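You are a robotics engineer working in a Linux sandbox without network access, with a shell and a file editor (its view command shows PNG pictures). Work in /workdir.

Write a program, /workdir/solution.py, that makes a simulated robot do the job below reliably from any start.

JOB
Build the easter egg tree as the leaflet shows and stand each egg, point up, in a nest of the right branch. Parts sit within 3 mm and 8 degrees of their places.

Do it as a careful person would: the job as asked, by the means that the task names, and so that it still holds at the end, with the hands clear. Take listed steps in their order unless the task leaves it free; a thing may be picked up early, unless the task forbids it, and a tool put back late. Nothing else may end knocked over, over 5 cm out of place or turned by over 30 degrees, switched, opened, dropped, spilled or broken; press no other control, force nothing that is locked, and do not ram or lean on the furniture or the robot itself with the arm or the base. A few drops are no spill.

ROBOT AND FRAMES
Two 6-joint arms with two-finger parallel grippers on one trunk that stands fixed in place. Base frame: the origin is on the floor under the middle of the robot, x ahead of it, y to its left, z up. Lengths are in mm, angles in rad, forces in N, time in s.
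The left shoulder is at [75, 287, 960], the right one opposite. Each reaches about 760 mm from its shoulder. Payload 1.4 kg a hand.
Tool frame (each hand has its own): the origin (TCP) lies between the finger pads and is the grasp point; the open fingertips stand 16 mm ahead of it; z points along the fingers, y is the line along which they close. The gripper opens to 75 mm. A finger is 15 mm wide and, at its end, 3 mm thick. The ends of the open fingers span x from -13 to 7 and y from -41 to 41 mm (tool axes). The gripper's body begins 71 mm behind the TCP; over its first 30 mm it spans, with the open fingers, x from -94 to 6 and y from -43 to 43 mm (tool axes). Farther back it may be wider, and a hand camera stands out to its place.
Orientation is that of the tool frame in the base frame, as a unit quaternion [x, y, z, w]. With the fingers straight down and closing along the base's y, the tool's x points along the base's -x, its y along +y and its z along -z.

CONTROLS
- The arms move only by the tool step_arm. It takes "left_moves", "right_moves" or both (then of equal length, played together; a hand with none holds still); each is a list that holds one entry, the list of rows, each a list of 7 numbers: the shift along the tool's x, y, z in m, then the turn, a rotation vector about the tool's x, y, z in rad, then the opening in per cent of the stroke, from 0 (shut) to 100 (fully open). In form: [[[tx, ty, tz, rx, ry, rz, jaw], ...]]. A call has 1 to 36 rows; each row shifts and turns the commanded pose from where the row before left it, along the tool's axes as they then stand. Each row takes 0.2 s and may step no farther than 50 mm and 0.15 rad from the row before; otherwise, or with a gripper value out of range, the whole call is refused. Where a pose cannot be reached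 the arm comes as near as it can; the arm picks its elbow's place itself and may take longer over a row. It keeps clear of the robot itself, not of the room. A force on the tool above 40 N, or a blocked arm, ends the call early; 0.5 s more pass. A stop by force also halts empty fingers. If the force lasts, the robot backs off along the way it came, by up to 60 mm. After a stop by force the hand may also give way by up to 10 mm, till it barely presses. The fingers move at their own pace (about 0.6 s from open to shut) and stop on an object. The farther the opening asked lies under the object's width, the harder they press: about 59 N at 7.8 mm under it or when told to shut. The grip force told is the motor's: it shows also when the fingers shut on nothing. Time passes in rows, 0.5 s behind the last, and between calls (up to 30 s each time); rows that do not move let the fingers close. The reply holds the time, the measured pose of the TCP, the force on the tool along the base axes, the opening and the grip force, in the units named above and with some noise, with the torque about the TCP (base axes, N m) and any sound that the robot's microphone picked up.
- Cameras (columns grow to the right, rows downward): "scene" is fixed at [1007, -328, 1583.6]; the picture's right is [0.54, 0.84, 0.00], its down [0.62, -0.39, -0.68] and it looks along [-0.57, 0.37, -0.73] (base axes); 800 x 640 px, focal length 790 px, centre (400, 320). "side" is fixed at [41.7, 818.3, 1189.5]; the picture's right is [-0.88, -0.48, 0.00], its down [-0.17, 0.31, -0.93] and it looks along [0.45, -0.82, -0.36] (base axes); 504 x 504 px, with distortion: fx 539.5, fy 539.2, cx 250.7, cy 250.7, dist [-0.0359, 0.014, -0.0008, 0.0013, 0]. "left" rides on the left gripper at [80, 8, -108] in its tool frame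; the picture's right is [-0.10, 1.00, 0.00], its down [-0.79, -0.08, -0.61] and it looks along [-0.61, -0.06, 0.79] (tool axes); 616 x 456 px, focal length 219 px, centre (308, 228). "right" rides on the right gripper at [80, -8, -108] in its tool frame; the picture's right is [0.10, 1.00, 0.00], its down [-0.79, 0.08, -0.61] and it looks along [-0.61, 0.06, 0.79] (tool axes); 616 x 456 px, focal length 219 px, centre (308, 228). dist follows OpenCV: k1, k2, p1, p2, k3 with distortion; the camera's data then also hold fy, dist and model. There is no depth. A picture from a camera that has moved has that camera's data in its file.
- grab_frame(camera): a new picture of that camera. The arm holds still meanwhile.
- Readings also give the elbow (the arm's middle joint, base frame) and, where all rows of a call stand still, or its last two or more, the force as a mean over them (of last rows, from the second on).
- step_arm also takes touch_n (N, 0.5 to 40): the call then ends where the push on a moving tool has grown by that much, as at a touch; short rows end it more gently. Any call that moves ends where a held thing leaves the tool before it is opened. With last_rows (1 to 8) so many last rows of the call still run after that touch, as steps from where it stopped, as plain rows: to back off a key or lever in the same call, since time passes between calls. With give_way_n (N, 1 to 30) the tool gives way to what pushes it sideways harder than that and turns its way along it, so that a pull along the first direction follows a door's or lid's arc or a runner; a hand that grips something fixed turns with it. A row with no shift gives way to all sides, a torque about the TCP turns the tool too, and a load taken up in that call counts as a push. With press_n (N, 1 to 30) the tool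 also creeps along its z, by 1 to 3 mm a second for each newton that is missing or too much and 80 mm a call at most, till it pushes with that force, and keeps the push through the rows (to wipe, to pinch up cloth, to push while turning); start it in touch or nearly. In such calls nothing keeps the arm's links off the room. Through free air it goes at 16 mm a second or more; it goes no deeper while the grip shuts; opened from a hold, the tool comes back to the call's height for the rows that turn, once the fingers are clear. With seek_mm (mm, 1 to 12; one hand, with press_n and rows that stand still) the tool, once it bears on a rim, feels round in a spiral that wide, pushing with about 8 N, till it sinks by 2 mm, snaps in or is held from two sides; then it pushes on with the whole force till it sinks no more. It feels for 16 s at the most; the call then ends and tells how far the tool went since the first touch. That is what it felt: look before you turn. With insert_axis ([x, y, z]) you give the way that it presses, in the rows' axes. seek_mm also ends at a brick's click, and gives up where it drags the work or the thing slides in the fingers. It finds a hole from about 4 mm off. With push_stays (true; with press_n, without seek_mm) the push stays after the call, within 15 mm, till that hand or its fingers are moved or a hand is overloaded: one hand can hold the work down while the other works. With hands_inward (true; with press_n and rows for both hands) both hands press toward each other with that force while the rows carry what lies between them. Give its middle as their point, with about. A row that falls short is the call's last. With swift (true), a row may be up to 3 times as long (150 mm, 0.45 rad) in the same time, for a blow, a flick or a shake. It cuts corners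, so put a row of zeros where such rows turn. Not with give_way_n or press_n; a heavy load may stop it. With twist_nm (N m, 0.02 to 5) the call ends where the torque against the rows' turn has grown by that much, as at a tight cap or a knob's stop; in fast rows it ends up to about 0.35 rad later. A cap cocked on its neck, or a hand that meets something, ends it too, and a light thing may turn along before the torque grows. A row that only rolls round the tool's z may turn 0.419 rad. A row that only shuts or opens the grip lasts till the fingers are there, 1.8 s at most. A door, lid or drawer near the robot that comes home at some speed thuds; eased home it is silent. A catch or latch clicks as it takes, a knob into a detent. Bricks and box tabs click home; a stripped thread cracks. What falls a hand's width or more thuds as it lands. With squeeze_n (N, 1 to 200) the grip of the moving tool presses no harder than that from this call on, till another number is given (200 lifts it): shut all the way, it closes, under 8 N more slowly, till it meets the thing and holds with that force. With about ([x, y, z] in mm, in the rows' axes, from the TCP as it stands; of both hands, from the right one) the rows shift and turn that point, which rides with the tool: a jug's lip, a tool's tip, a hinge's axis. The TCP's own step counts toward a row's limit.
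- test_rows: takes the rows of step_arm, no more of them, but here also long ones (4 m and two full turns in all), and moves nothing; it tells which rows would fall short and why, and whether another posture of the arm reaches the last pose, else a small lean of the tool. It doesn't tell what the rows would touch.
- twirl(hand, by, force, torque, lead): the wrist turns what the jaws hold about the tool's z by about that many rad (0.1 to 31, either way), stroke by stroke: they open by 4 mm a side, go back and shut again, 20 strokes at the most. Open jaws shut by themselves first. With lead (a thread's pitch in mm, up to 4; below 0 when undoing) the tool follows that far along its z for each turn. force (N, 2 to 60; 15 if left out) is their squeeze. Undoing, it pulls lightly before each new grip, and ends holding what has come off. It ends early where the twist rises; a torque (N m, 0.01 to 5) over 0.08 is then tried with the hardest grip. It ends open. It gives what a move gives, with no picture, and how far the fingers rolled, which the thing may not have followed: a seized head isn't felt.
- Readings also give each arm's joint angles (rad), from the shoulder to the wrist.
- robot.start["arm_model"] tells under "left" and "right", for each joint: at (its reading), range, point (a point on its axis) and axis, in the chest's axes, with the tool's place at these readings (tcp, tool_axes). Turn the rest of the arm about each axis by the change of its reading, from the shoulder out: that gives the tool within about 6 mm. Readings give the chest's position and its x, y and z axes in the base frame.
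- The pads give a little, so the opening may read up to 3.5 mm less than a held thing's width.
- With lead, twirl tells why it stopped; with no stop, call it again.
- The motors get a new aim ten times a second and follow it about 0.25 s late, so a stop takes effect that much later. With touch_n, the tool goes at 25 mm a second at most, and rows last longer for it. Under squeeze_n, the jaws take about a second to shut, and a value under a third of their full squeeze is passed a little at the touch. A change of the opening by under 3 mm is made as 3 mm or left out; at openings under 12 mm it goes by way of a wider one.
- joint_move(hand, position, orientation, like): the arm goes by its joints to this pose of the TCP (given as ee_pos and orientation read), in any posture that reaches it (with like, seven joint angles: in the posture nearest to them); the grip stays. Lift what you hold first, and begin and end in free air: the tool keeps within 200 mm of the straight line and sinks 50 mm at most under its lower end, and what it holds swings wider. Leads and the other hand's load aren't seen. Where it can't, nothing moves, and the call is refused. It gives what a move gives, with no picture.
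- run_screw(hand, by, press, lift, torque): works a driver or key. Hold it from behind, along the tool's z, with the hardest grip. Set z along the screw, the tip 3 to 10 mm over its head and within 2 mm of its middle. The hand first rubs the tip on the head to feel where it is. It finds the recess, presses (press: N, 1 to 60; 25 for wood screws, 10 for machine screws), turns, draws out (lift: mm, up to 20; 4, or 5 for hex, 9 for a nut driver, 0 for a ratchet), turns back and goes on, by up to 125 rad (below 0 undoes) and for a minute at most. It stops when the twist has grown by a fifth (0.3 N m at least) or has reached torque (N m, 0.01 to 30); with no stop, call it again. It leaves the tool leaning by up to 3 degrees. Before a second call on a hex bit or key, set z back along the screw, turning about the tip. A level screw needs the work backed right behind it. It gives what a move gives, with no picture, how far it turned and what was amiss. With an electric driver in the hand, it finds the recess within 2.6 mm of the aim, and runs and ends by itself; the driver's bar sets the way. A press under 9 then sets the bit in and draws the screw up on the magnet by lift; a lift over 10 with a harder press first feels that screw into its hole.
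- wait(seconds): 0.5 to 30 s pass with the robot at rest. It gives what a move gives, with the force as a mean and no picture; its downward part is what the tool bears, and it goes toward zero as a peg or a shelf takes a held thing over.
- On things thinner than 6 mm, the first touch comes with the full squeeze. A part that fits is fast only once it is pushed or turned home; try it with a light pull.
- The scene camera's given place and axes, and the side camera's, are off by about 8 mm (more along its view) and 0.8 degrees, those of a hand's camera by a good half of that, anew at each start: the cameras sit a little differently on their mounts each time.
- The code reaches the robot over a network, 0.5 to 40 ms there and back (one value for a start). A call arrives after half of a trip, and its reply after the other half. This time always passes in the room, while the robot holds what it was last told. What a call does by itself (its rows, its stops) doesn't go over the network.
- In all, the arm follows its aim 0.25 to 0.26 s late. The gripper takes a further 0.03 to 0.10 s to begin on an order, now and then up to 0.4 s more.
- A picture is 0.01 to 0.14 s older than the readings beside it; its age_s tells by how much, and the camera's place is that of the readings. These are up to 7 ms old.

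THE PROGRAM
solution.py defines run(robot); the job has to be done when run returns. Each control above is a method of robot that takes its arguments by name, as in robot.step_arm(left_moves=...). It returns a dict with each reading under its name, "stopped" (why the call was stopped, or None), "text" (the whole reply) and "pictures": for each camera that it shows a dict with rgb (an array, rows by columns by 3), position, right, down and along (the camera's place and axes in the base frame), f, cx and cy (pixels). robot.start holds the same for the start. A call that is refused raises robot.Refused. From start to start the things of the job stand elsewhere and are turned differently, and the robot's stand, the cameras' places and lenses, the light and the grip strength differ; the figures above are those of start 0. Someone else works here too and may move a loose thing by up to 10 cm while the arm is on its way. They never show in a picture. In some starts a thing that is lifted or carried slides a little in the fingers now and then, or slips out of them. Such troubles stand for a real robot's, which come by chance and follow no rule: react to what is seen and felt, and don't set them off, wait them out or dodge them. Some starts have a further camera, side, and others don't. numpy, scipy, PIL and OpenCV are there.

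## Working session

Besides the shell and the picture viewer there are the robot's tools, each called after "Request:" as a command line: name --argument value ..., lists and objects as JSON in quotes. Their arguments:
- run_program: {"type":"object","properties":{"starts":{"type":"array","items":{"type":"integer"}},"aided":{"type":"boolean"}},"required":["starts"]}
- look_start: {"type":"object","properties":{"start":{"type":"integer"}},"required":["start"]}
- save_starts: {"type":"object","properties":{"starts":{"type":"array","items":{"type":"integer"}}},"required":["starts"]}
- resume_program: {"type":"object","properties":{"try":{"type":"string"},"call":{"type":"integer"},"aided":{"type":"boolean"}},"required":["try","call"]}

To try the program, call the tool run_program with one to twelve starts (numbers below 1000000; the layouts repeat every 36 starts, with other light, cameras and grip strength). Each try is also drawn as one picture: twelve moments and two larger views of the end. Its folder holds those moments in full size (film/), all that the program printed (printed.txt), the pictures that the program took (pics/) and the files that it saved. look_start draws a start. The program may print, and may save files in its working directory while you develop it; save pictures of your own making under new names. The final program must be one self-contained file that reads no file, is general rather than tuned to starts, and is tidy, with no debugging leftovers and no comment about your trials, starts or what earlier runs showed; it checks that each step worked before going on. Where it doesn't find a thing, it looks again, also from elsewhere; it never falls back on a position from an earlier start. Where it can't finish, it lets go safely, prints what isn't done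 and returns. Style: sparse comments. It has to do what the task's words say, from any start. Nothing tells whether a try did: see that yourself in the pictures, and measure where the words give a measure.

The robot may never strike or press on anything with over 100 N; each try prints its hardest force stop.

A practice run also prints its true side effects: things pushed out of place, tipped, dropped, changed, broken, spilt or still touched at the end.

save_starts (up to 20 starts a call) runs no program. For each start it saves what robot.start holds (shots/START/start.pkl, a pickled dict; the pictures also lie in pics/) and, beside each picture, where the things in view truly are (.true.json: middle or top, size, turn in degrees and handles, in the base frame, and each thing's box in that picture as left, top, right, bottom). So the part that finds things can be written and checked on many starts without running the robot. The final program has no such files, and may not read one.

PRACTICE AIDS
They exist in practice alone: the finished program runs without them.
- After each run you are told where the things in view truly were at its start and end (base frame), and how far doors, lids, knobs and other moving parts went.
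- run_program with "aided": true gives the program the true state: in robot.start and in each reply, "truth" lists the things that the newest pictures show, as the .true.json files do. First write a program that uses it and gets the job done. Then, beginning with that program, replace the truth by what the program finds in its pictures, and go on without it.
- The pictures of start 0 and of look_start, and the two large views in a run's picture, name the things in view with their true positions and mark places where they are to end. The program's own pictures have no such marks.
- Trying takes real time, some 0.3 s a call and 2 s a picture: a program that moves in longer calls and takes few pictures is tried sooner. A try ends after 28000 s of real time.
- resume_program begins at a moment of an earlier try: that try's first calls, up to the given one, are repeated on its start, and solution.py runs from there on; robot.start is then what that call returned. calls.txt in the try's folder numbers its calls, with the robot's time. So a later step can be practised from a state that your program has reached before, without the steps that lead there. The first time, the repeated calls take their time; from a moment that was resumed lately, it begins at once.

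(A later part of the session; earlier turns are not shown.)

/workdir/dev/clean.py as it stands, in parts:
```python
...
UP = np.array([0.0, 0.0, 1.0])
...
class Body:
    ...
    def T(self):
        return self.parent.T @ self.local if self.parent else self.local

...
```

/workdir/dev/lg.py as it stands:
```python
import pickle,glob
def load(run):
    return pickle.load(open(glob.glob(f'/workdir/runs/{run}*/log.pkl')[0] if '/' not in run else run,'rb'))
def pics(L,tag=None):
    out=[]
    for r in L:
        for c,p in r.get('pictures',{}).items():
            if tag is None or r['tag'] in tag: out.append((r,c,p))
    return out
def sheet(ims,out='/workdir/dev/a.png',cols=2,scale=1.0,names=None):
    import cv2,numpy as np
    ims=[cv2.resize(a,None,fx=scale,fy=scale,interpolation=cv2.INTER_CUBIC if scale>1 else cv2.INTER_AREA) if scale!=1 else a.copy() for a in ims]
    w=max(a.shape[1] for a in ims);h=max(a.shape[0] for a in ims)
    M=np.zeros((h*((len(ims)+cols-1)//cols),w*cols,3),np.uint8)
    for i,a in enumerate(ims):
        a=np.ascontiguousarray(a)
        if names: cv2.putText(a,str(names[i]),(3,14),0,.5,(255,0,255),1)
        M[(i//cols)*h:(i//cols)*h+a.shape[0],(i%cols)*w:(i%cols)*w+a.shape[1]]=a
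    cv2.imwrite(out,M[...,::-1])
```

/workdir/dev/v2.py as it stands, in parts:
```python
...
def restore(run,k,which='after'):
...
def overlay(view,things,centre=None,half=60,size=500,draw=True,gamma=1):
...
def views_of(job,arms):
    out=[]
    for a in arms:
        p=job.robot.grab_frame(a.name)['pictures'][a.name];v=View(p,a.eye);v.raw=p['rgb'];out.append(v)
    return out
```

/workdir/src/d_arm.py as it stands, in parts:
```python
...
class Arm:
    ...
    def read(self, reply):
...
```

```bash
cd /workdir && ls runs/ && ls runs/009_start6 && cat dev/v2.py && head -150 runs/009_start6/log.txt | cut -c1-220
```

```text
003_start0
004_start13
004_start2
004_start27
004_start4
005_start0
005_start1
005_start3
005_start6
006_start0
007_start0
008_start0
009_start0
009_start13
009_start15
009_start20
009_start27
009_start3
009_start6
009_start8
calls.txt
film
film.png
log.txt
pics
printed.txt
snaps.pkl
solution.py
import pickle,json,sys,time,glob,os
for _f in ('a_geom','b_shapes','c_vision','d_arm','e_plan','f_job'): exec(compile(open(f'/workdir/src/{_f}.py').read(),_f,'exec'))
sys.path.insert(0,'/workdir/dev')
from lg import sheet
np.set_printoptions(precision=2,suppress=True,linewidth=200)
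def rundir(r): return glob.glob(f'/workdir/runs/{r}')[0]
def picture(run,call,cam):
    f=sorted((x for x in glob.glob(f'{rundir(run)}/pics/*.png') if '/000_' not in x),key=lambda x:int(os.path.basename(x).split('_')[0]))[call-1][:-4];assert cam in f[-6:],f;p=json.load(open(f+'.json'));p['rgb']=cv2.imread(f+'.png')[...,::-1].copy();return p
class Replay:
    class Refused(Exception): pass
    def __init__(s,run,call): s.run,s.call=run,call
    def grab_frame(s,camera):
        s.call+=1;return {'pictures':{camera:picture(s.run,s.call,camera)}}
_snaps={}
def snaps(run):
    if run not in _snaps: _snaps[run]=pickle.load(open(rundir(run)+'/snaps.pkl','rb'))
    return _snaps[run]
def restore(run,k,which='after'):
    sn=snaps(run)[k];st=sn[which];job=Job.__new__(Job);B=[]
    for kind,local,cov,par in st['bodies']:
        b=Body(local) if kind=='eye' else Thing(kind,local,np.ones(6));b.local,b.cov=local.copy(),cov.copy();B.append(b)
    for b,x in zip(B,st['bodies']): b.parent=B[x[3]] if x[3] is not None else None
    job.board,job.parts,job.tree,job.rings=B[0],B[1:-4],[B[i] for i in st['tree']],list(st['rings']);job.arms=[];job.table,job.leaflet,job.platform,job.layer=surroundings(job.board);job.leads=[];job.sites={B[i]:Site(B[x[0]],x[1],x[2],x[3],[]) for i,x in st.get("sites",{}).items()}
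    for b,c in zip(B,st.get('checked',[])): b.checked=c
    for k_,v in st.get('job',{}).items(): setattr(job,k_,v)
    job.robot=Replay(run,sn['before']['pic'] if 'before' in sn else st['pic']-2)
    for i,d in enumerate(st['arms']):
        a=Arm.__new__(Arm);vars(a).update({k:(v.copy() if hasattr(v,'copy') else v) for k,v in d.items()});a.hand,a.eye=B[-4+i],B[-2+i];a.held=B[d['held']] if d['held'] is not None else None;a.hand.solids=hand_shape(a.opening);a.robot=job.robot;job.arms.append(a)
    return job,[a for n in sn['arms'] for a in job.arms if a.name==n]
def overlay(view,things,centre=None,half=60,size=500,draw=True,gamma=1):
    H,W=view.raw.shape[:2]
    if centre is None: s=size/W*1.0;o=np.zeros(2);wh=(size,int(H*s))
    else: s=size/2/half;o=view.project(np.array(centre,float))-half;wh=(size,size)
    a=cv2.warpAffine(view.raw,np.array([[s,0,-o[0]*s],[0,s,-o[1]*s]]),wh,flags=cv2.INTER_CUBIC if s>1 else cv2.INTER_AREA)
    if gamma!=1: a=np.uint8(255*(a/255.)**gamma)
    if draw:
        m=view.outline(things,things)
        for p in (m.u-o)*s: cv2.circle(a,tuple(map(int,np.round(p*8))),10 if s>2 else 5,(255,0,255) if s<=2 else (0,255,255),-1,cv2.LINE_AA,3)
    return a
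def views_of(job,arms):
    out=[]
    for a in arms:
        p=job.robot.grab_frame(a.name)['pictures'][a.name];v=View(p,a.eye);v.raw=p['rgb'];out.append(v)
    return out
[4 3s] search 13.0s missing [] fo [17.5 -0.8 -0.7] lean 2.1 hd 2.0; pe [17.2 -0.5 -0.7] lean 0.8 hd -0.4; lb [ 18.5 249.7  -0. ] lean 0.5 hd 90.1; mb [ 98.8 203.1   0.4] lean 1.2 hd 91.1; sb [-61.4 224.8  -1. ] lean 1.6 
[4 3s] board [519.4  58.9 752. ] lean 0.0 hd 0.7 hands [array([ 4.6, -1.4, -8.9]), array([-0. , -1.3,  2.8])]
[4 3s] plan 0.6s trunk piece [412.3 -15.6 751.7] lean 1.0 hd -26.2 cost 1.3 left to peg [536.2  58.5 777.3] tilt -20 roll 0
[4 3s] plan 0.4s trunk piece [ 440.3 -190.7  751.2] lean 1.3 hd -0.8 cost 1.4 right to peg [536.2  58.5 777.3] tilt -30 roll 0
[4 3s] plan 0.4s trunk piece [ 439.4 -129.3  751.9] lean 0.7 hd 1.3 cost 1.7 left to peg [536.2  58.5 777.3] tilt -30 roll 0
[5 25s] travel 0.2s left err [0.1 0.2 3.5]
[6 25s] look#1 l 10.6mm 1.3deg  0.3s
[7 27s]   line l err [-1.  -1.8  2.9] F [ 0.3 -2.3  2.1]
[8 27s] look#2 l 0.9mm 0.1deg fo:115/59 0.3s
[9 29s]   hit l err [-0.9 -1.   2.2]
[10 29s] look#3 l 0.2mm 0.1deg fo:116/53 0.3s
[11 31s]   hit l err [ 1.4 -2.1  2.2]
[12 31s] look#4 l 0.4mm 0.1deg fo:119/58 0.3s
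[13 34s]   hit l err [ 0.4 -0.5  2.9]
[14 34s] look#5 l 0.6mm 0.1deg fo:116/51 0.3s
[15 36s]   hit l err [ 0.1  0.8 -1.3]
[16 38s]   grip l (0,) 26.9 16.0
[17 38s] look#6 l 0.9mm 0.2deg held [ 0.8  0.6 -0.1] [-0.5 -0.1 -1.3] fo:123/52 bi:41/59 0.3s
[18 40s]   line l err [-0.9  1.5 -2.1] F [-1.6 -0.1 -3.1]
[19 44s] travel 0.2s left err [2.1 1.7 0. ]
[20 49s] watch 0.5s right True eye-target [-120.1 -224.6   73. ]
[22 49s] look#7 l 2.3mm 0.5deg r 5.9mm 1.8deg held [ 0.8 -0.5 -0.7] [ 0.2  0.1 -0.8] tp:180/70 0.6s
[23 51s]   line l err [-2.   3.  -5.1] F [ 7.2 -2.6 -1. ]
[25 51s] look#8 l 0.9mm 0.2deg r 0.3mm 0.0deg held [-0.   0.2  0.1] [ 0.1 -0.1  0. ] tp:182/76 0.6s
[26 54s]   hit l err [ 3.9 -1.4  5.4]
[26 54s]   miss 2.83 h 8.9 [2.83, -0.82]
[27 56s]   hit l err [-1.6 -0.2 -1.7]
[27 56s]   miss 1.31 h 1.8 [-1.31, -0.47]
[28 58s]   hit l err [ 1.2 -1.2  1.3]
[28 58s]   miss 1.02 h 4.9 [0.93, -1.02]
[29 60s]   hit l err [ 0.6 -0.4 -0. ]
[29 60s]   miss 0.57 h 3.5 [0.57, -0.43]
[31 60s] look#9 l 0.5mm 0.2deg r 0.7mm 0.1deg held [ 0.  -0.1 -0. ] [ 0.  -0.1 -0.2] re:49/45 tp:179/68 tp:156/60 0.6s
[31 60s]   miss 0.78 h 3.7 [0.72, -0.77]
[32 64s]   hit l err [ 0.1  1.1 -0. ]
[32 64s]   miss 1.19 h 3.4 [0.01, 1.19]
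[34 64s] look#10 l 0.3mm 0.1deg r 0.8mm 0.1deg held [0. 0. 0.] [ 0.  -0.1 -0.2] re:49/47 tp:180/74 0.6s
[34 64s]   miss 0.82 h 3.3 [-0.35, 0.82]
[35 67s]   hit l err [-0.2  0.9 -0.4]
[35 67s]   miss 0.82 h 3.1 [-0.13, 0.82]
[37 67s] look#11 l 0.3mm 0.1deg r 0.4mm 0.1deg held [0.  0.  0.1] [-0.  -0.1 -0.1] re:50/48 tp:182/74 0.6s
[37 67s]   miss 1.08 h 3.3 [0.02, 1.08]
[38 70s]   hit l err [-0.2  0.2 -0.6]
[38 70s]   miss 0.12 h 2.9 [-0.12, 0.11]
[40 70s] look#12 l 0.3mm 0.0deg r 0.3mm 0.1deg held [-0.   0.   0.1] [-0.  -0.1 -0.1] re:48/48 tp:182/71 0.6s
[40 70s]   miss 0.57 h 3.0 [-0.31, 0.57]
[41 72s]   dip l moved [-1.5  0.9 -3.5] F [-7.6  3.2  2.6]
[41 72s]   miss 1.04 h -0.5 [-1.03, 1.03]
[42 74s]   line l err [0.1 0.  5.9] F [ 5.  -1.6  4.9]
[42 74s]   miss 0.43 h -1.1 [0.43, -0.2]
[43 76s]   line l err [ 0.1 -0.   5.6] F [ 1.4 -0.1  7.3]
[43 76s]   miss 0.51 h -1.3 [0.51, -0.26]
[44 77s]   line l err [-0.3 -0.8  0. ] F [-1.   0.7 -2.6]
[46 77s] look#13 l 0.9mm 0.3deg r 0.5mm 0.1deg held [ 0.2 -0.3 -0.6] [-0.1  0.4  0.2] sb:20/55 re:52/56 tp:179/74 0.6s
[47 80s]   hit l err [0.2 0.6 1. ]
[47 80s]   miss 0.74 h 4.5 [0.04, 0.74]
[48 82s]   hit l err [ 1.1 -1.   1.2]
[48 82s]   miss 0.91 h 4.8 [0.85, -0.9]
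[49 84s]   hit l err [ 0.1 -0.6  1. ]
[49 84s]   miss 0.50 h 4.5 [-0.16, -0.5]
[51 84s] look#14 l 0.3mm 0.2deg r 0.4mm 0.0deg held [ 0.1 -0.1  0. ] [-0.  -0.   0.2] mb:206/59 re:49/45 tp:177/76 0.6s
[51 84s]   miss 0.93 h 4.7 [-0.59, -0.93]
[52 87s]   hit l err [-1.  -1.  -0.6]
[52 87s]   miss 1.09 h 2.9 [-0.95, -1.09]
[53 89s]   hit l err [-0.1 -1.2  0.5]
[53 89s]   miss 1.15 h 4.0 [-0.31, -1.15]
[55 89s] look#15 l 0.5mm 0.1deg r 0.4mm 0.0deg held [0.1 0.  0. ] [ 0. -0.  0.] mb:208/57 re:97/58 re:49/47 tp:178/78 0.6s
[55 89s]   miss 1.89 h 3.9 [-0.53, -1.89]
[56 92s]   hit l err [-0.  -0.8 -1.6]
[56 92s]   miss 0.99 h 1.9 [0.51, -0.99]
[57 95s]   hit l err [ 0.2 -0.6  1. ]
[57 95s]   miss 0.48 h 4.5 [-0.13, -0.48]
[59 95s] look#16 l 0.1mm 0.2deg r 0.4mm 0.0deg held [ 0.1 -0.   0. ] [-0.  -0.1  0. ] mb:209/51 re:98/52 re:49/43 tp:180/76 0.6s
[59 95s]   miss 0.50 h 4.4 [-0.44, -0.5]
[60 97s]   dip l moved [-1.1  1.1 -6.4] F [-1.5  0.9  2.3]
[60 97s]   miss 0.23 h -2.0 [0.08, -0.23]
[61 98s]   line l err [-0.1 -0.6  5.7] F [ 6.  -3.7  1.3]
[61 98s]   miss 0.79 h -1.2 [0.43, -0.79]
[62 100s]   line l err [-0.5 -0.5  4.8] F [-7.2  3.4  2.8]
[62 100s]   miss 0.86 h -2.2 [0.32, -0.86]
[63 101s]   line l err [-0.6 -1.8 -2.2] F [-8.4  3.6 -0.5]
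[65 101s] look#17 l 1.0mm 0.3deg r 0.4mm 0.0deg held [-0.  -0.   0.3] [-0.2 -0.6  0.3] lb:172/56 mb:213/51 re:97/59 re:52/54 tp:178/76 0.7s
[66 105s]   hit l err [-1.6  1.4 -2.1]
[66 105s]   miss 1.30 h 1.4 [-1.3, 1.26]
[67 107s]   hit l err [-0.3  1.  -2. ]
[67 107s]   miss 0.71 h 1.5 [0.2, 0.71]
[69 107s] look#18 l 0.8mm 0.2deg r 0.3mm 0.0deg held [0.1 0.1 0.1] [ 0.  -0.1  0.1] lb:176/49 mb:210/48 re:99/60 re:51/51 tp:174/73 0.7s
[69 107s]   miss 0.79 h 0.5 [-0.3, 0.79]
[70 109s]   hit l err [1.2 0.3 0.9]
[70 109s]   miss 1.08 h 4.4 [1.09, 0.38]
[71 112s]   hit l err [-0.6  0.7 -1. ]
[71 112s]   miss 0.59 h 2.4 [-0.42, 0.59]
[73 112s] look#19 l 0.1mm 0.1deg r 0.3mm 0.0deg held [ 0.1  0.  -0. ] [ 0.  -0.1  0.1] lb:175/51 mb:211/44 re:99/54 re:48/50 tp:177/75 0.8s
[73 112s]   miss 0.63 h 2.3 [-0.39, 0.63]
[74 114s]   dip l moved [-0.8  0.3 -3.4] F [-1.   1.3  3.3]
[74 114s]   miss 0.43 h -1.2 [-0.33, 0.43]
[75 116s]   line l err [-0.2 -0.1  6.4] F [ 8.2 -3.9  2.7]
[75 116s]   miss 0.12 h -0.6 [0.08, -0.12]
[76 117s]   line l err [-0.9 -1.3  4.8] F [0.1 0.1 5.6]
[76 117s]   miss 1.79 h -2.2 [-0.25, -1.79]
[77 119s]   line l err [-0.8 -0.7 -1.6] F [-3.9  2.4 -2.2]
[79 119s] look#20 l 0.6mm 0.2deg r 0.3mm 0.0deg held [ 0.1 -0.2 -0.4] [-0.1  0.2 -0.1] lb:172/52 mb:213/46 re:99/57 re:52/40 tp:179/69 0.8s
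[80 121s]   hit l err [-0.7  0.9 -3. ]
[80 121s]   miss 0.52 h 0.5 [0.1, 0.51]
[82 121s] look#21 l 0.4mm 0.1deg r 0.2mm 0.0deg held [ 0.1  0.  -0. ] [ 0.1 -0.1  0.1] lb:176/53 mb:206/48 re:99/52 re:48/42 tp:178/72 0.7s
[82 121s]   miss 0.84 h 0.0 [0.36, 0.84]
[83 125s]   hit l err [-1.2  0.7 -0.9]
[83 125s]   miss 1.02 h 2.6 [-1.02, 0.53]
[84 127s]   hit l err [1.2 0.4 0.6]
[84 127s]   miss 1.08 h 4.1 [1.08, 0.49]
[85 129s]   hit l err [-0.1  1.1 -0.7]
[85 129s]   miss 1.03 h 2.8 [-0.01, 1.03]
[86 131s]   hit l err [-0.5  1.7 -2.7]
[86 131s]   miss 1.31 h 0.8 [0.15, 1.31]
[88 131s] look#22 l 0.5mm 0.1deg r 0.2mm 0.0deg held [ 0.1 -0.   0.1] [ 0.1 -0.   0. ] pe:37/59 lb:175/56 mb:204/44 re:98/49 re:48/42 tp:179/72 0.7s
[88 131s]   miss 0.72 h 1.0 [-0.09, 0.72]
[89 134s]   hit l err [-0.3 -0.   0.4]
[89 134s]   miss 0.36 h 3.9 [-0.36, 0.01]
[91 134s] look#23 l 0.3mm 0.1deg r 0.2mm 0.0deg held [-0.  -0.   0.1] [ 0.1  0.1 -0.1] lb:172/52 mb:206/45 re:98/48 re:48/40 tp:180/71 0.6s
[91 134s]   miss 0.44 h 4.2 [-0.15, 0.44]
[92 136s]   dip l moved [-1.3  0.4 -5.3] F [-5.6  2.7  3.6]
[92 136s]   miss 0.17 h -1.2 [-0.17, 0.06]
[93 138s]   line l err [0.1 0.5 6.6] F [ 7.9 -4.7  3.4]
[93 138s]   miss 0.40 h -0.4 [0.36, 0.4]
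[94 139s]   line l err [-0.3 -0.1  5.6] F [-2.6  1.   6.4]
[94 139s]   miss 0.35 h -1.4 [0.14, -0.35]
[95 140s]   line l err [ 4.5 -3.   6.6] F [ 2.2 -1.  -0.6]
[97 140s] look#24 l 0.6mm 0.2deg r 0.1mm 0.0deg held [-0.2 -0.1  0.2] [ 0.   0.3 -0.2] lb:162/54 mb:234/51 re:97/52 re:54/59 tp:180/74 0.7s
[98 143s]   hit l err [-0.8  0.1 -3.4]
[98 143s]   miss 0.37 h 0.1 [-0.08, -0.37]
[100 143s] look#25 l 0.4mm 0.2deg r 0.1mm 0.0deg held [ 0.1  0.  -0.1] [ 0.1 -0.   0.3] lb:175/59 mb:204/44 re:98/51 re:46/46 tp:181/70 0.8s
[100 143s]   miss 0.63 h -0.4 [-0.44, -0.63]
[101 146s]   hit l err [-2.9  0.8 -2.7]
[101 146s]   miss 2.25 h 0.8 [-2.25, 0.5]
[102 148s]   hit l err [ 0.  -0.3 -1.7]
[102 148s]   miss 0.55 h 1.8 [0.45, -0.56]
[104 148s] look#26 l 0.7mm 0.1deg r 0.1mm 0.0deg held [ 0.1  0.  -0. ] [ 0.1 -0.   0.1] lb:169/59 mb:204/45 re:95/55 re:46/43 tp:182/74 0.7s
[104 148s]   miss 1.55 h 1.8 [-0.0, -1.55]
[105 150s]   hit l err [-0.7  0.9  0.5]
[105 150s]   miss 1.06 h 4.0 [-1.0, 1.06]
[106 152s]   hit l err [-0.2  1.2 -2.2]
[106 152s]   miss 0.94 h 1.2 [0.4, 0.93]
[108 152s] look#27 l 0.5mm 0.0deg r 0.1mm 0.0deg held [0.2 0.  0. ] [0.  0.1 0.2] lb:174/59 mb:213/49 re:98/52 re:48/54 tp:178/72 0.7s
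[108 152s]   miss 1.51 h 1.3 [0.91, 1.51]
[109 155s]   hit l err [-1.   0.7 -0.3]
[109 155s]   miss 1.00 h 3.2 [-1.0, 0.74]
[110 157s]   hit l err [-0.8 -0.2 -1.2]
[110 157s]   miss 0.50 h 2.3 [-0.5, -0.25]
[112 157s] look#28 l 0.4mm 0.1deg r 0.1mm 0.0deg held [ 0.1 -0.   0.1] [-0.   0.1 -0.1] lb:172/60 mb:209/50 re:98/51 re:46/46 tp:177/63 0.7s
[112 157s]   wide trunk piece share 0.68 [-0.2  0.1  0.3] [ 0.3  0.5 -0. ]
```

View /workdir/runs/009_start6/film.png

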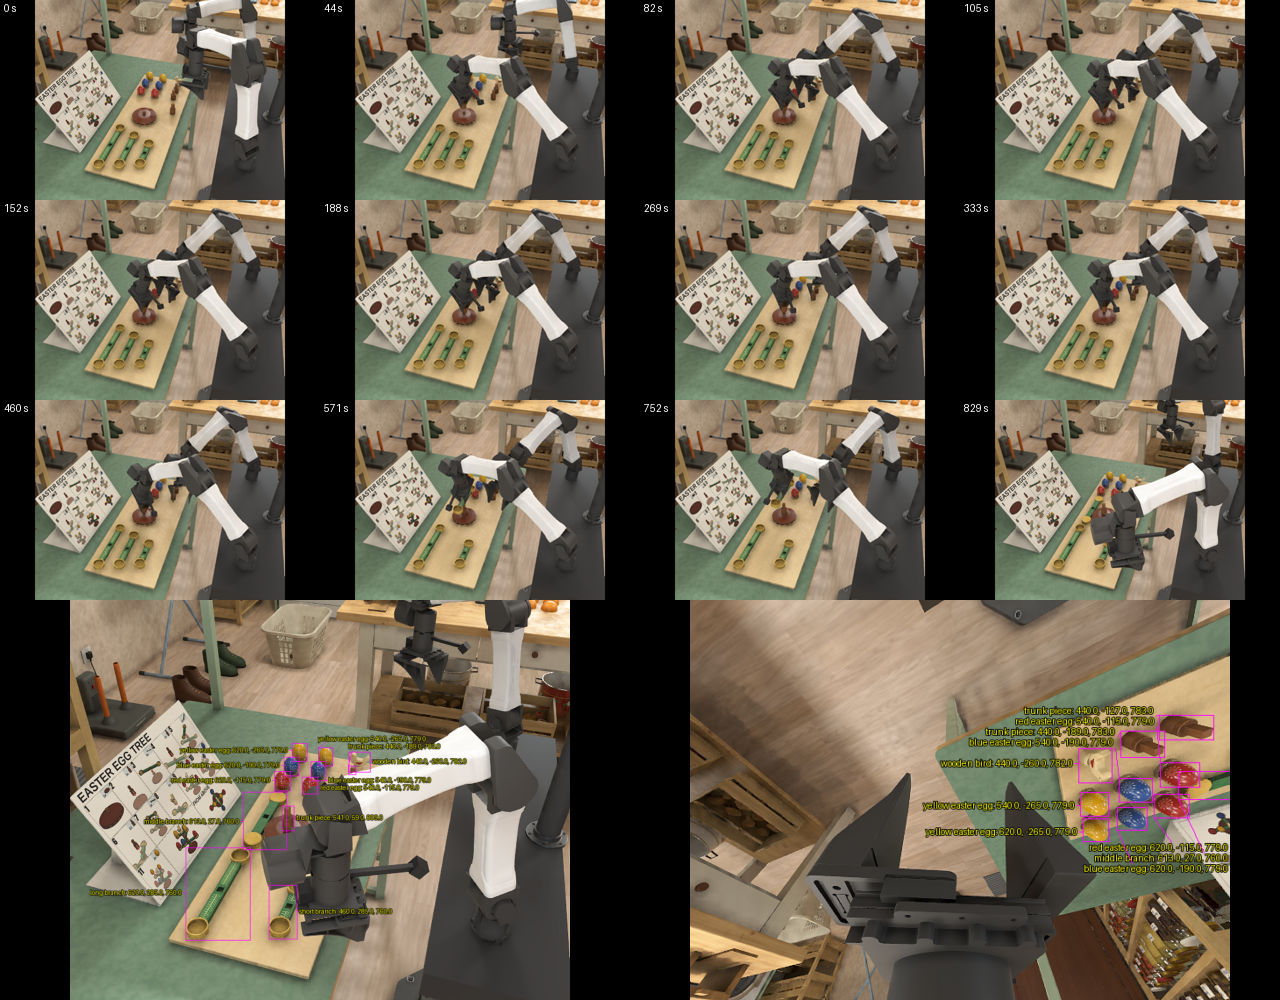

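```bash
cd /workdir && export OMP_NUM_THREADS=1 && cat > dev/s1.py <<'E'
exec(open('/workdir/dev/v2.py').read())
run=sys.argv[1];tiles=[]
for k in map(int,sys.argv[2].split(',')):
    job,arms=restore(run,k);vs=views_of(job,arms)
    what=sys.argv[3]
    c=next((a.held.T[:3,3]+UP*10 for a in job.arms if a.held),None) if what=='held' else None if what=='all' else np.array(eval(what),float)
    half=int(sys.argv[4]) if len(sys.argv)>4 else 60
    for v in vs:
        for d in ((False,True) if c is not None else (True,)):
            tiles.append(overlay(v,job.things,c,half,400 if c is not None else 800,d,0.7))
sheet(tiles,4 if c is not None else 2)
E
sed -n 1,30p dev/lg.py; python3 dev/s1.py 009_start6 8,12,13 held 50; grep -n "PUT\|FORGET\|>>\|plan\|grip\|REPLY" runs/009_start6/log.txt | cut -c1-200
```

```text
import pickle,glob
def load(run):
    return pickle.load(open(glob.glob(f'/workdir/runs/{run}*/log.pkl')[0] if '/' not in run else run,'rb'))
def pics(L,tag=None):
    out=[]
    for r in L:
        for c,p in r.get('pictures',{}).items():
            if tag is None or r['tag'] in tag: out.append((r,c,p))
    return out
def sheet(ims,out='/workdir/dev/a.png',cols=2,scale=1.0,names=None):
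    import cv2,numpy as np
    ims=[cv2.resize(a,None,fx=scale,fy=scale,interpolation=cv2.INTER_CUBIC if scale>1 else cv2.INTER_AREA) if scale!=1 else a.copy() for a in ims]
    w=max(a.shape[1] for a in ims);h=max(a.shape[0] for a in ims)
    M=np.zeros((h*((len(ims)+cols-1)//cols),w*cols,3),np.uint8)
    for i,a in enumerate(ims):
        a=np.ascontiguousarray(a)
        if names: cv2.putText(a,str(names[i]),(3,14),0,.5,(255,0,255),1)
        M[(i//cols)*h:(i//cols)*h+a.shape[0],(i%cols)*w:(i%cols)*w+a.shape[1]]=a
    cv2.imwrite(out,M[...,::-1])
3:[4 3s] plan 0.6s trunk piece [412.3 -15.6 751.7] lean 1.0 hd -26.2 cost 1.3 left to peg [536.2  58.5 777.3] tilt -20 roll 0
4:[4 3s] plan 0.4s trunk piece [ 440.3 -190.7  751.2] lean 1.3 hd -0.8 cost 1.4 right to peg [536.2  58.5 777.3] tilt -30 roll 0
5:[4 3s] plan 0.4s trunk piece [ 439.4 -129.3  751.9] lean 0.7 hd 1.3 cost 1.7 left to peg [536.2  58.5 777.3] tilt -30 roll 0
17:[16 38s]   grip l (0,) 26.9 16.0
192:[140 190s] >> the trunk piece does not go on to the peg
198:[147 203s]   grip l (36.9,) 37.1 0.1
201:[149 204s] PUT trunk piece on board [ 0.2  0.4 -1.7] lean 1.5 hd -30.9 holds True | tree leans []
202:[149 204s] plan 0.4s trunk piece [419.6  58.1 750.3] lean 1.5 hd -30.3 cost 1.2 left to peg [538.7  58.8 777.2] tilt -20 roll 0
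203:[149 204s] plan 0.3s trunk piece [ 441.3 -191.2  751.1] lean 1.1 hd 0.3 cost 3.1 left to peg [538.7  58.8 777.2] tilt -40 roll 0
204:[149 204s] plan 0.3s trunk piece [ 442.3 -127.5  752.3] lean 0.4 hd 0.1 cost 1.7 left to peg [538.7  58.8 777.2] tilt -30 roll 0
211:[156 214s]   grip l (0,) 26.9 16.6
237:[181 242s]   grip l (36.9,) 37.1 0.1
240:[184 244s] PUT trunk piece on peg [ 4.4 -3.5 -1.7] lean 1.5 hd 0.5 holds False | tree leans []
241:[184 244s] plan 0.3s trunk piece [542.5  56.1 775.9] lean 2.3 hd -1.1 cost 1.1 left to peg [538.2  59.7 777.5] tilt -20 roll 0
252:[195 258s]   grip l (0,) 26.9 16.1
374:[282 353s] >> the trunk piece does not go on to the peg
380:[289 368s]   grip l (36.5,) 36.7 0.0
383:[291 369s] PUT trunk piece on board [ 1.  -1.4 -1.7] lean 0.5 hd -15.2 holds True | tree leans []
384:[291 369s] plan 0.4s trunk piece [420.4  56.3 750.3] lean 0.5 hd -14.6 cost 1.2 left to peg [537.8  59.2 777.5] tilt -20 roll 0
385:[291 369s] plan 0.3s trunk piece [ 441.8 -192.1  751.3] lean 0.6 hd 0.5 cost 2.6 left to peg [537.8  59.2 777.5] tilt -40 roll 0
386:[291 369s] plan 0.3s trunk piece [ 441.1 -129.4  752.2] lean 0.5 hd 1.4 cost 1.7 left to peg [537.8  59.2 777.5] tilt -30 roll 0
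395:[300 381s]   grip l (0,) 26.9 15.9
532:[402 502s]   grip l (36.9,) 37.1 0.1
535:[405 504s] PUT trunk piece on peg [ 3.3 -4.  -0.9] lean 0.7 hd 0.7 holds False | tree leans []
536:[405 504s] plan 0.4s trunk piece [541.5  55.6 776.9] lean 2.0 hd -1.9 cost 1.1 left to peg [538.4  59.7 777.7] tilt -20 roll 0
543:[412 515s]   grip l (0,) 26.9 16.3
569:[434 538s]   grip l (36.9,) 37.1 0.0
572:[437 539s] PUT trunk piece on peg [ 2.7 -2.6 -0.6] lean 0.9 hd -0.6 holds False | tree leans []
573:[437 539s] plan 0.1s long branch [535.9 308.4 751.6] lean 0.1 hd 90.8 cost 1.0 left to trunk piece [539.7  57.8 811.3] tilt -30 roll 0
580:[444 554s]   grip l (0,) 24.2 15.9
664:[499 633s] FORGET middle branch [616.4 259.  752. ] lean 0.5 hd 90.6
684:[510 648s] FORGET short branch [455.5 282.6 751.4] lean 0.9 hd 90.5
741:[543 693s] >> the long branch does not go on to the peg
744:[546 704s] REPLY step_arm stopped in row 3 (left hand): the force on the tool passed its limit at 40 N (the readings are from after the stop); the commanded pose is now the measured one []
745:[548 705s] >> the left arm stopped: stopped in row 3 (left hand): the force on the tool passed its limit at 40 N (the readings are from after the stop); the commanded pose is now the measured one
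754:[554 716s]   grip l (34.2,) 33.9 0.0
757:[556 718s] PUT long branch on board [1.5 7.1 0.9] lean 0.6 hd 0.2 holds False | tree leans [0.7]
761:[558 724s] plan 0.1s long branch [412.3  58.7 752.8] lean 0.6 hd 90.6 cost 1.5 left to trunk piece [540.7  54.7 811.7] tilt -30 roll 0
768:[565 735s]   grip l (0,) 24.2 16.6
799:[592 777s] >> the left arm stopped: left hand out of reach, approached as far as the arm can
808:[599 792s]   grip l (44.3,) 44.1 0.0
810:[601 794s] FORGET long branch [424.3  31.1 752.6] lean 1.3 hd 89.8
812:[601 794s] PUT long branch on board [-26.7  -4.7  12. ] lean 1.3 hd -0.9 holds False | tree leans [0.3]
816:[603 800s] plan 0.2s long branch [617.7  -0.3 751.8] lean 0.7 hd 94.1 cost inf
817:[603 800s] FORGET long branch [617.7  -0.3 751.8] lean 0.7 hd 94.1
818:[603 800s] >> no hold takes the long branch to its place
823:[605 804s] plan 0.1s long branch [641.5  56.9 747.1] lean 8.2 hd 83.2 cost inf
824:[605 804s] FORGET long branch [641.5  56.9 747.1] lean 8.2 hd 83.2
825:[605 804s] >> no hold takes the long branch to its place
829:[607 810s] plan 0.2s long branch [617.  283.3 751.3] lean 0.4 hd 90.7 cost inf
830:[607 810s] FORGET long branch [617.  283.3 751.3] lean 0.4 hd 90.7
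831:[607 810s] >> no hold takes the long branch to its place
835:[609 813s] plan 0.2s long branch [616.4 283.1 752.2] lean 0.5 hd 90.6 cost inf
836:[609 813s] FORGET long branch [616.4 283.1 752.2] lean 0.5 hd 90.6
837:[609 813s] >> no hold takes the long branch to its place
841:[611 816s] plan 0.2s long branch [616.6 283.7 751.9] lean 0.4 hd 90.7 cost inf
842:[611 816s] FORGET long branch [616.6 283.7 751.9] lean 0.4 hd 90.7
843:[611 816s] >> no hold takes the long branch to its place
847:[613 818s] plan 0.2s long branch [616.6 283.6 752.1] lean 0.4 hd 90.6 cost inf
848:[613 818s] FORGET long branch [616.6 283.6 752.1] lean 0.4 hd 90.6
849:[613 818s] >> no hold takes the long branch to its place
853:[615 820s] plan 0.2s long branch [616.5 283.6 752. ] lean 0.4 hd 90.6 cost inf
854:[615 820s] FORGET long branch [616.5 283.6 752. ] lean 0.4 hd 90.6
855:[615 820s] >> no hold takes the long branch to its place
856:[615 820s] >> Not done: the long branch is not in its place. Not on the tree: long branch, middle branch, short branch, red egg, red egg, blue egg, blue egg, yellow egg, yellow egg, trunk piece, tTraceback (most recent call last):
  File "/workdir/dev/s1.py", line 11, in <module>
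    sheet(tiles,4 if c is not None else 2)
    ~~~~~^^^^^^^^^^^^^^^^^^^^^^^^^^^^^^^^^
  File "/workdir/dev/lg.py", line 19, in sheet
    cv2.imwrite(out,M[...,::-1])
    ~~~~~~~~~~~^^^^^^^^^^^^^^^^^
cv2.error: OpenCV(4.12.0) :-1: error: (-5:Bad argument) in function 'imwrite'
> Overload resolution failed:
>  - Expected 'filename' to be a str or path-like object
>  - Expected 'filename' to be a str or path-like object
```

```bash
cd /workdir && export OMP_NUM_THREADS=1 && sed -i 's/sheet(tiles,4 if/sheet(tiles,cols=4 if/' dev/s1.py && python3 dev/s1.py 009_start6 8,12,13 held 50
```

```text
(no output)
```

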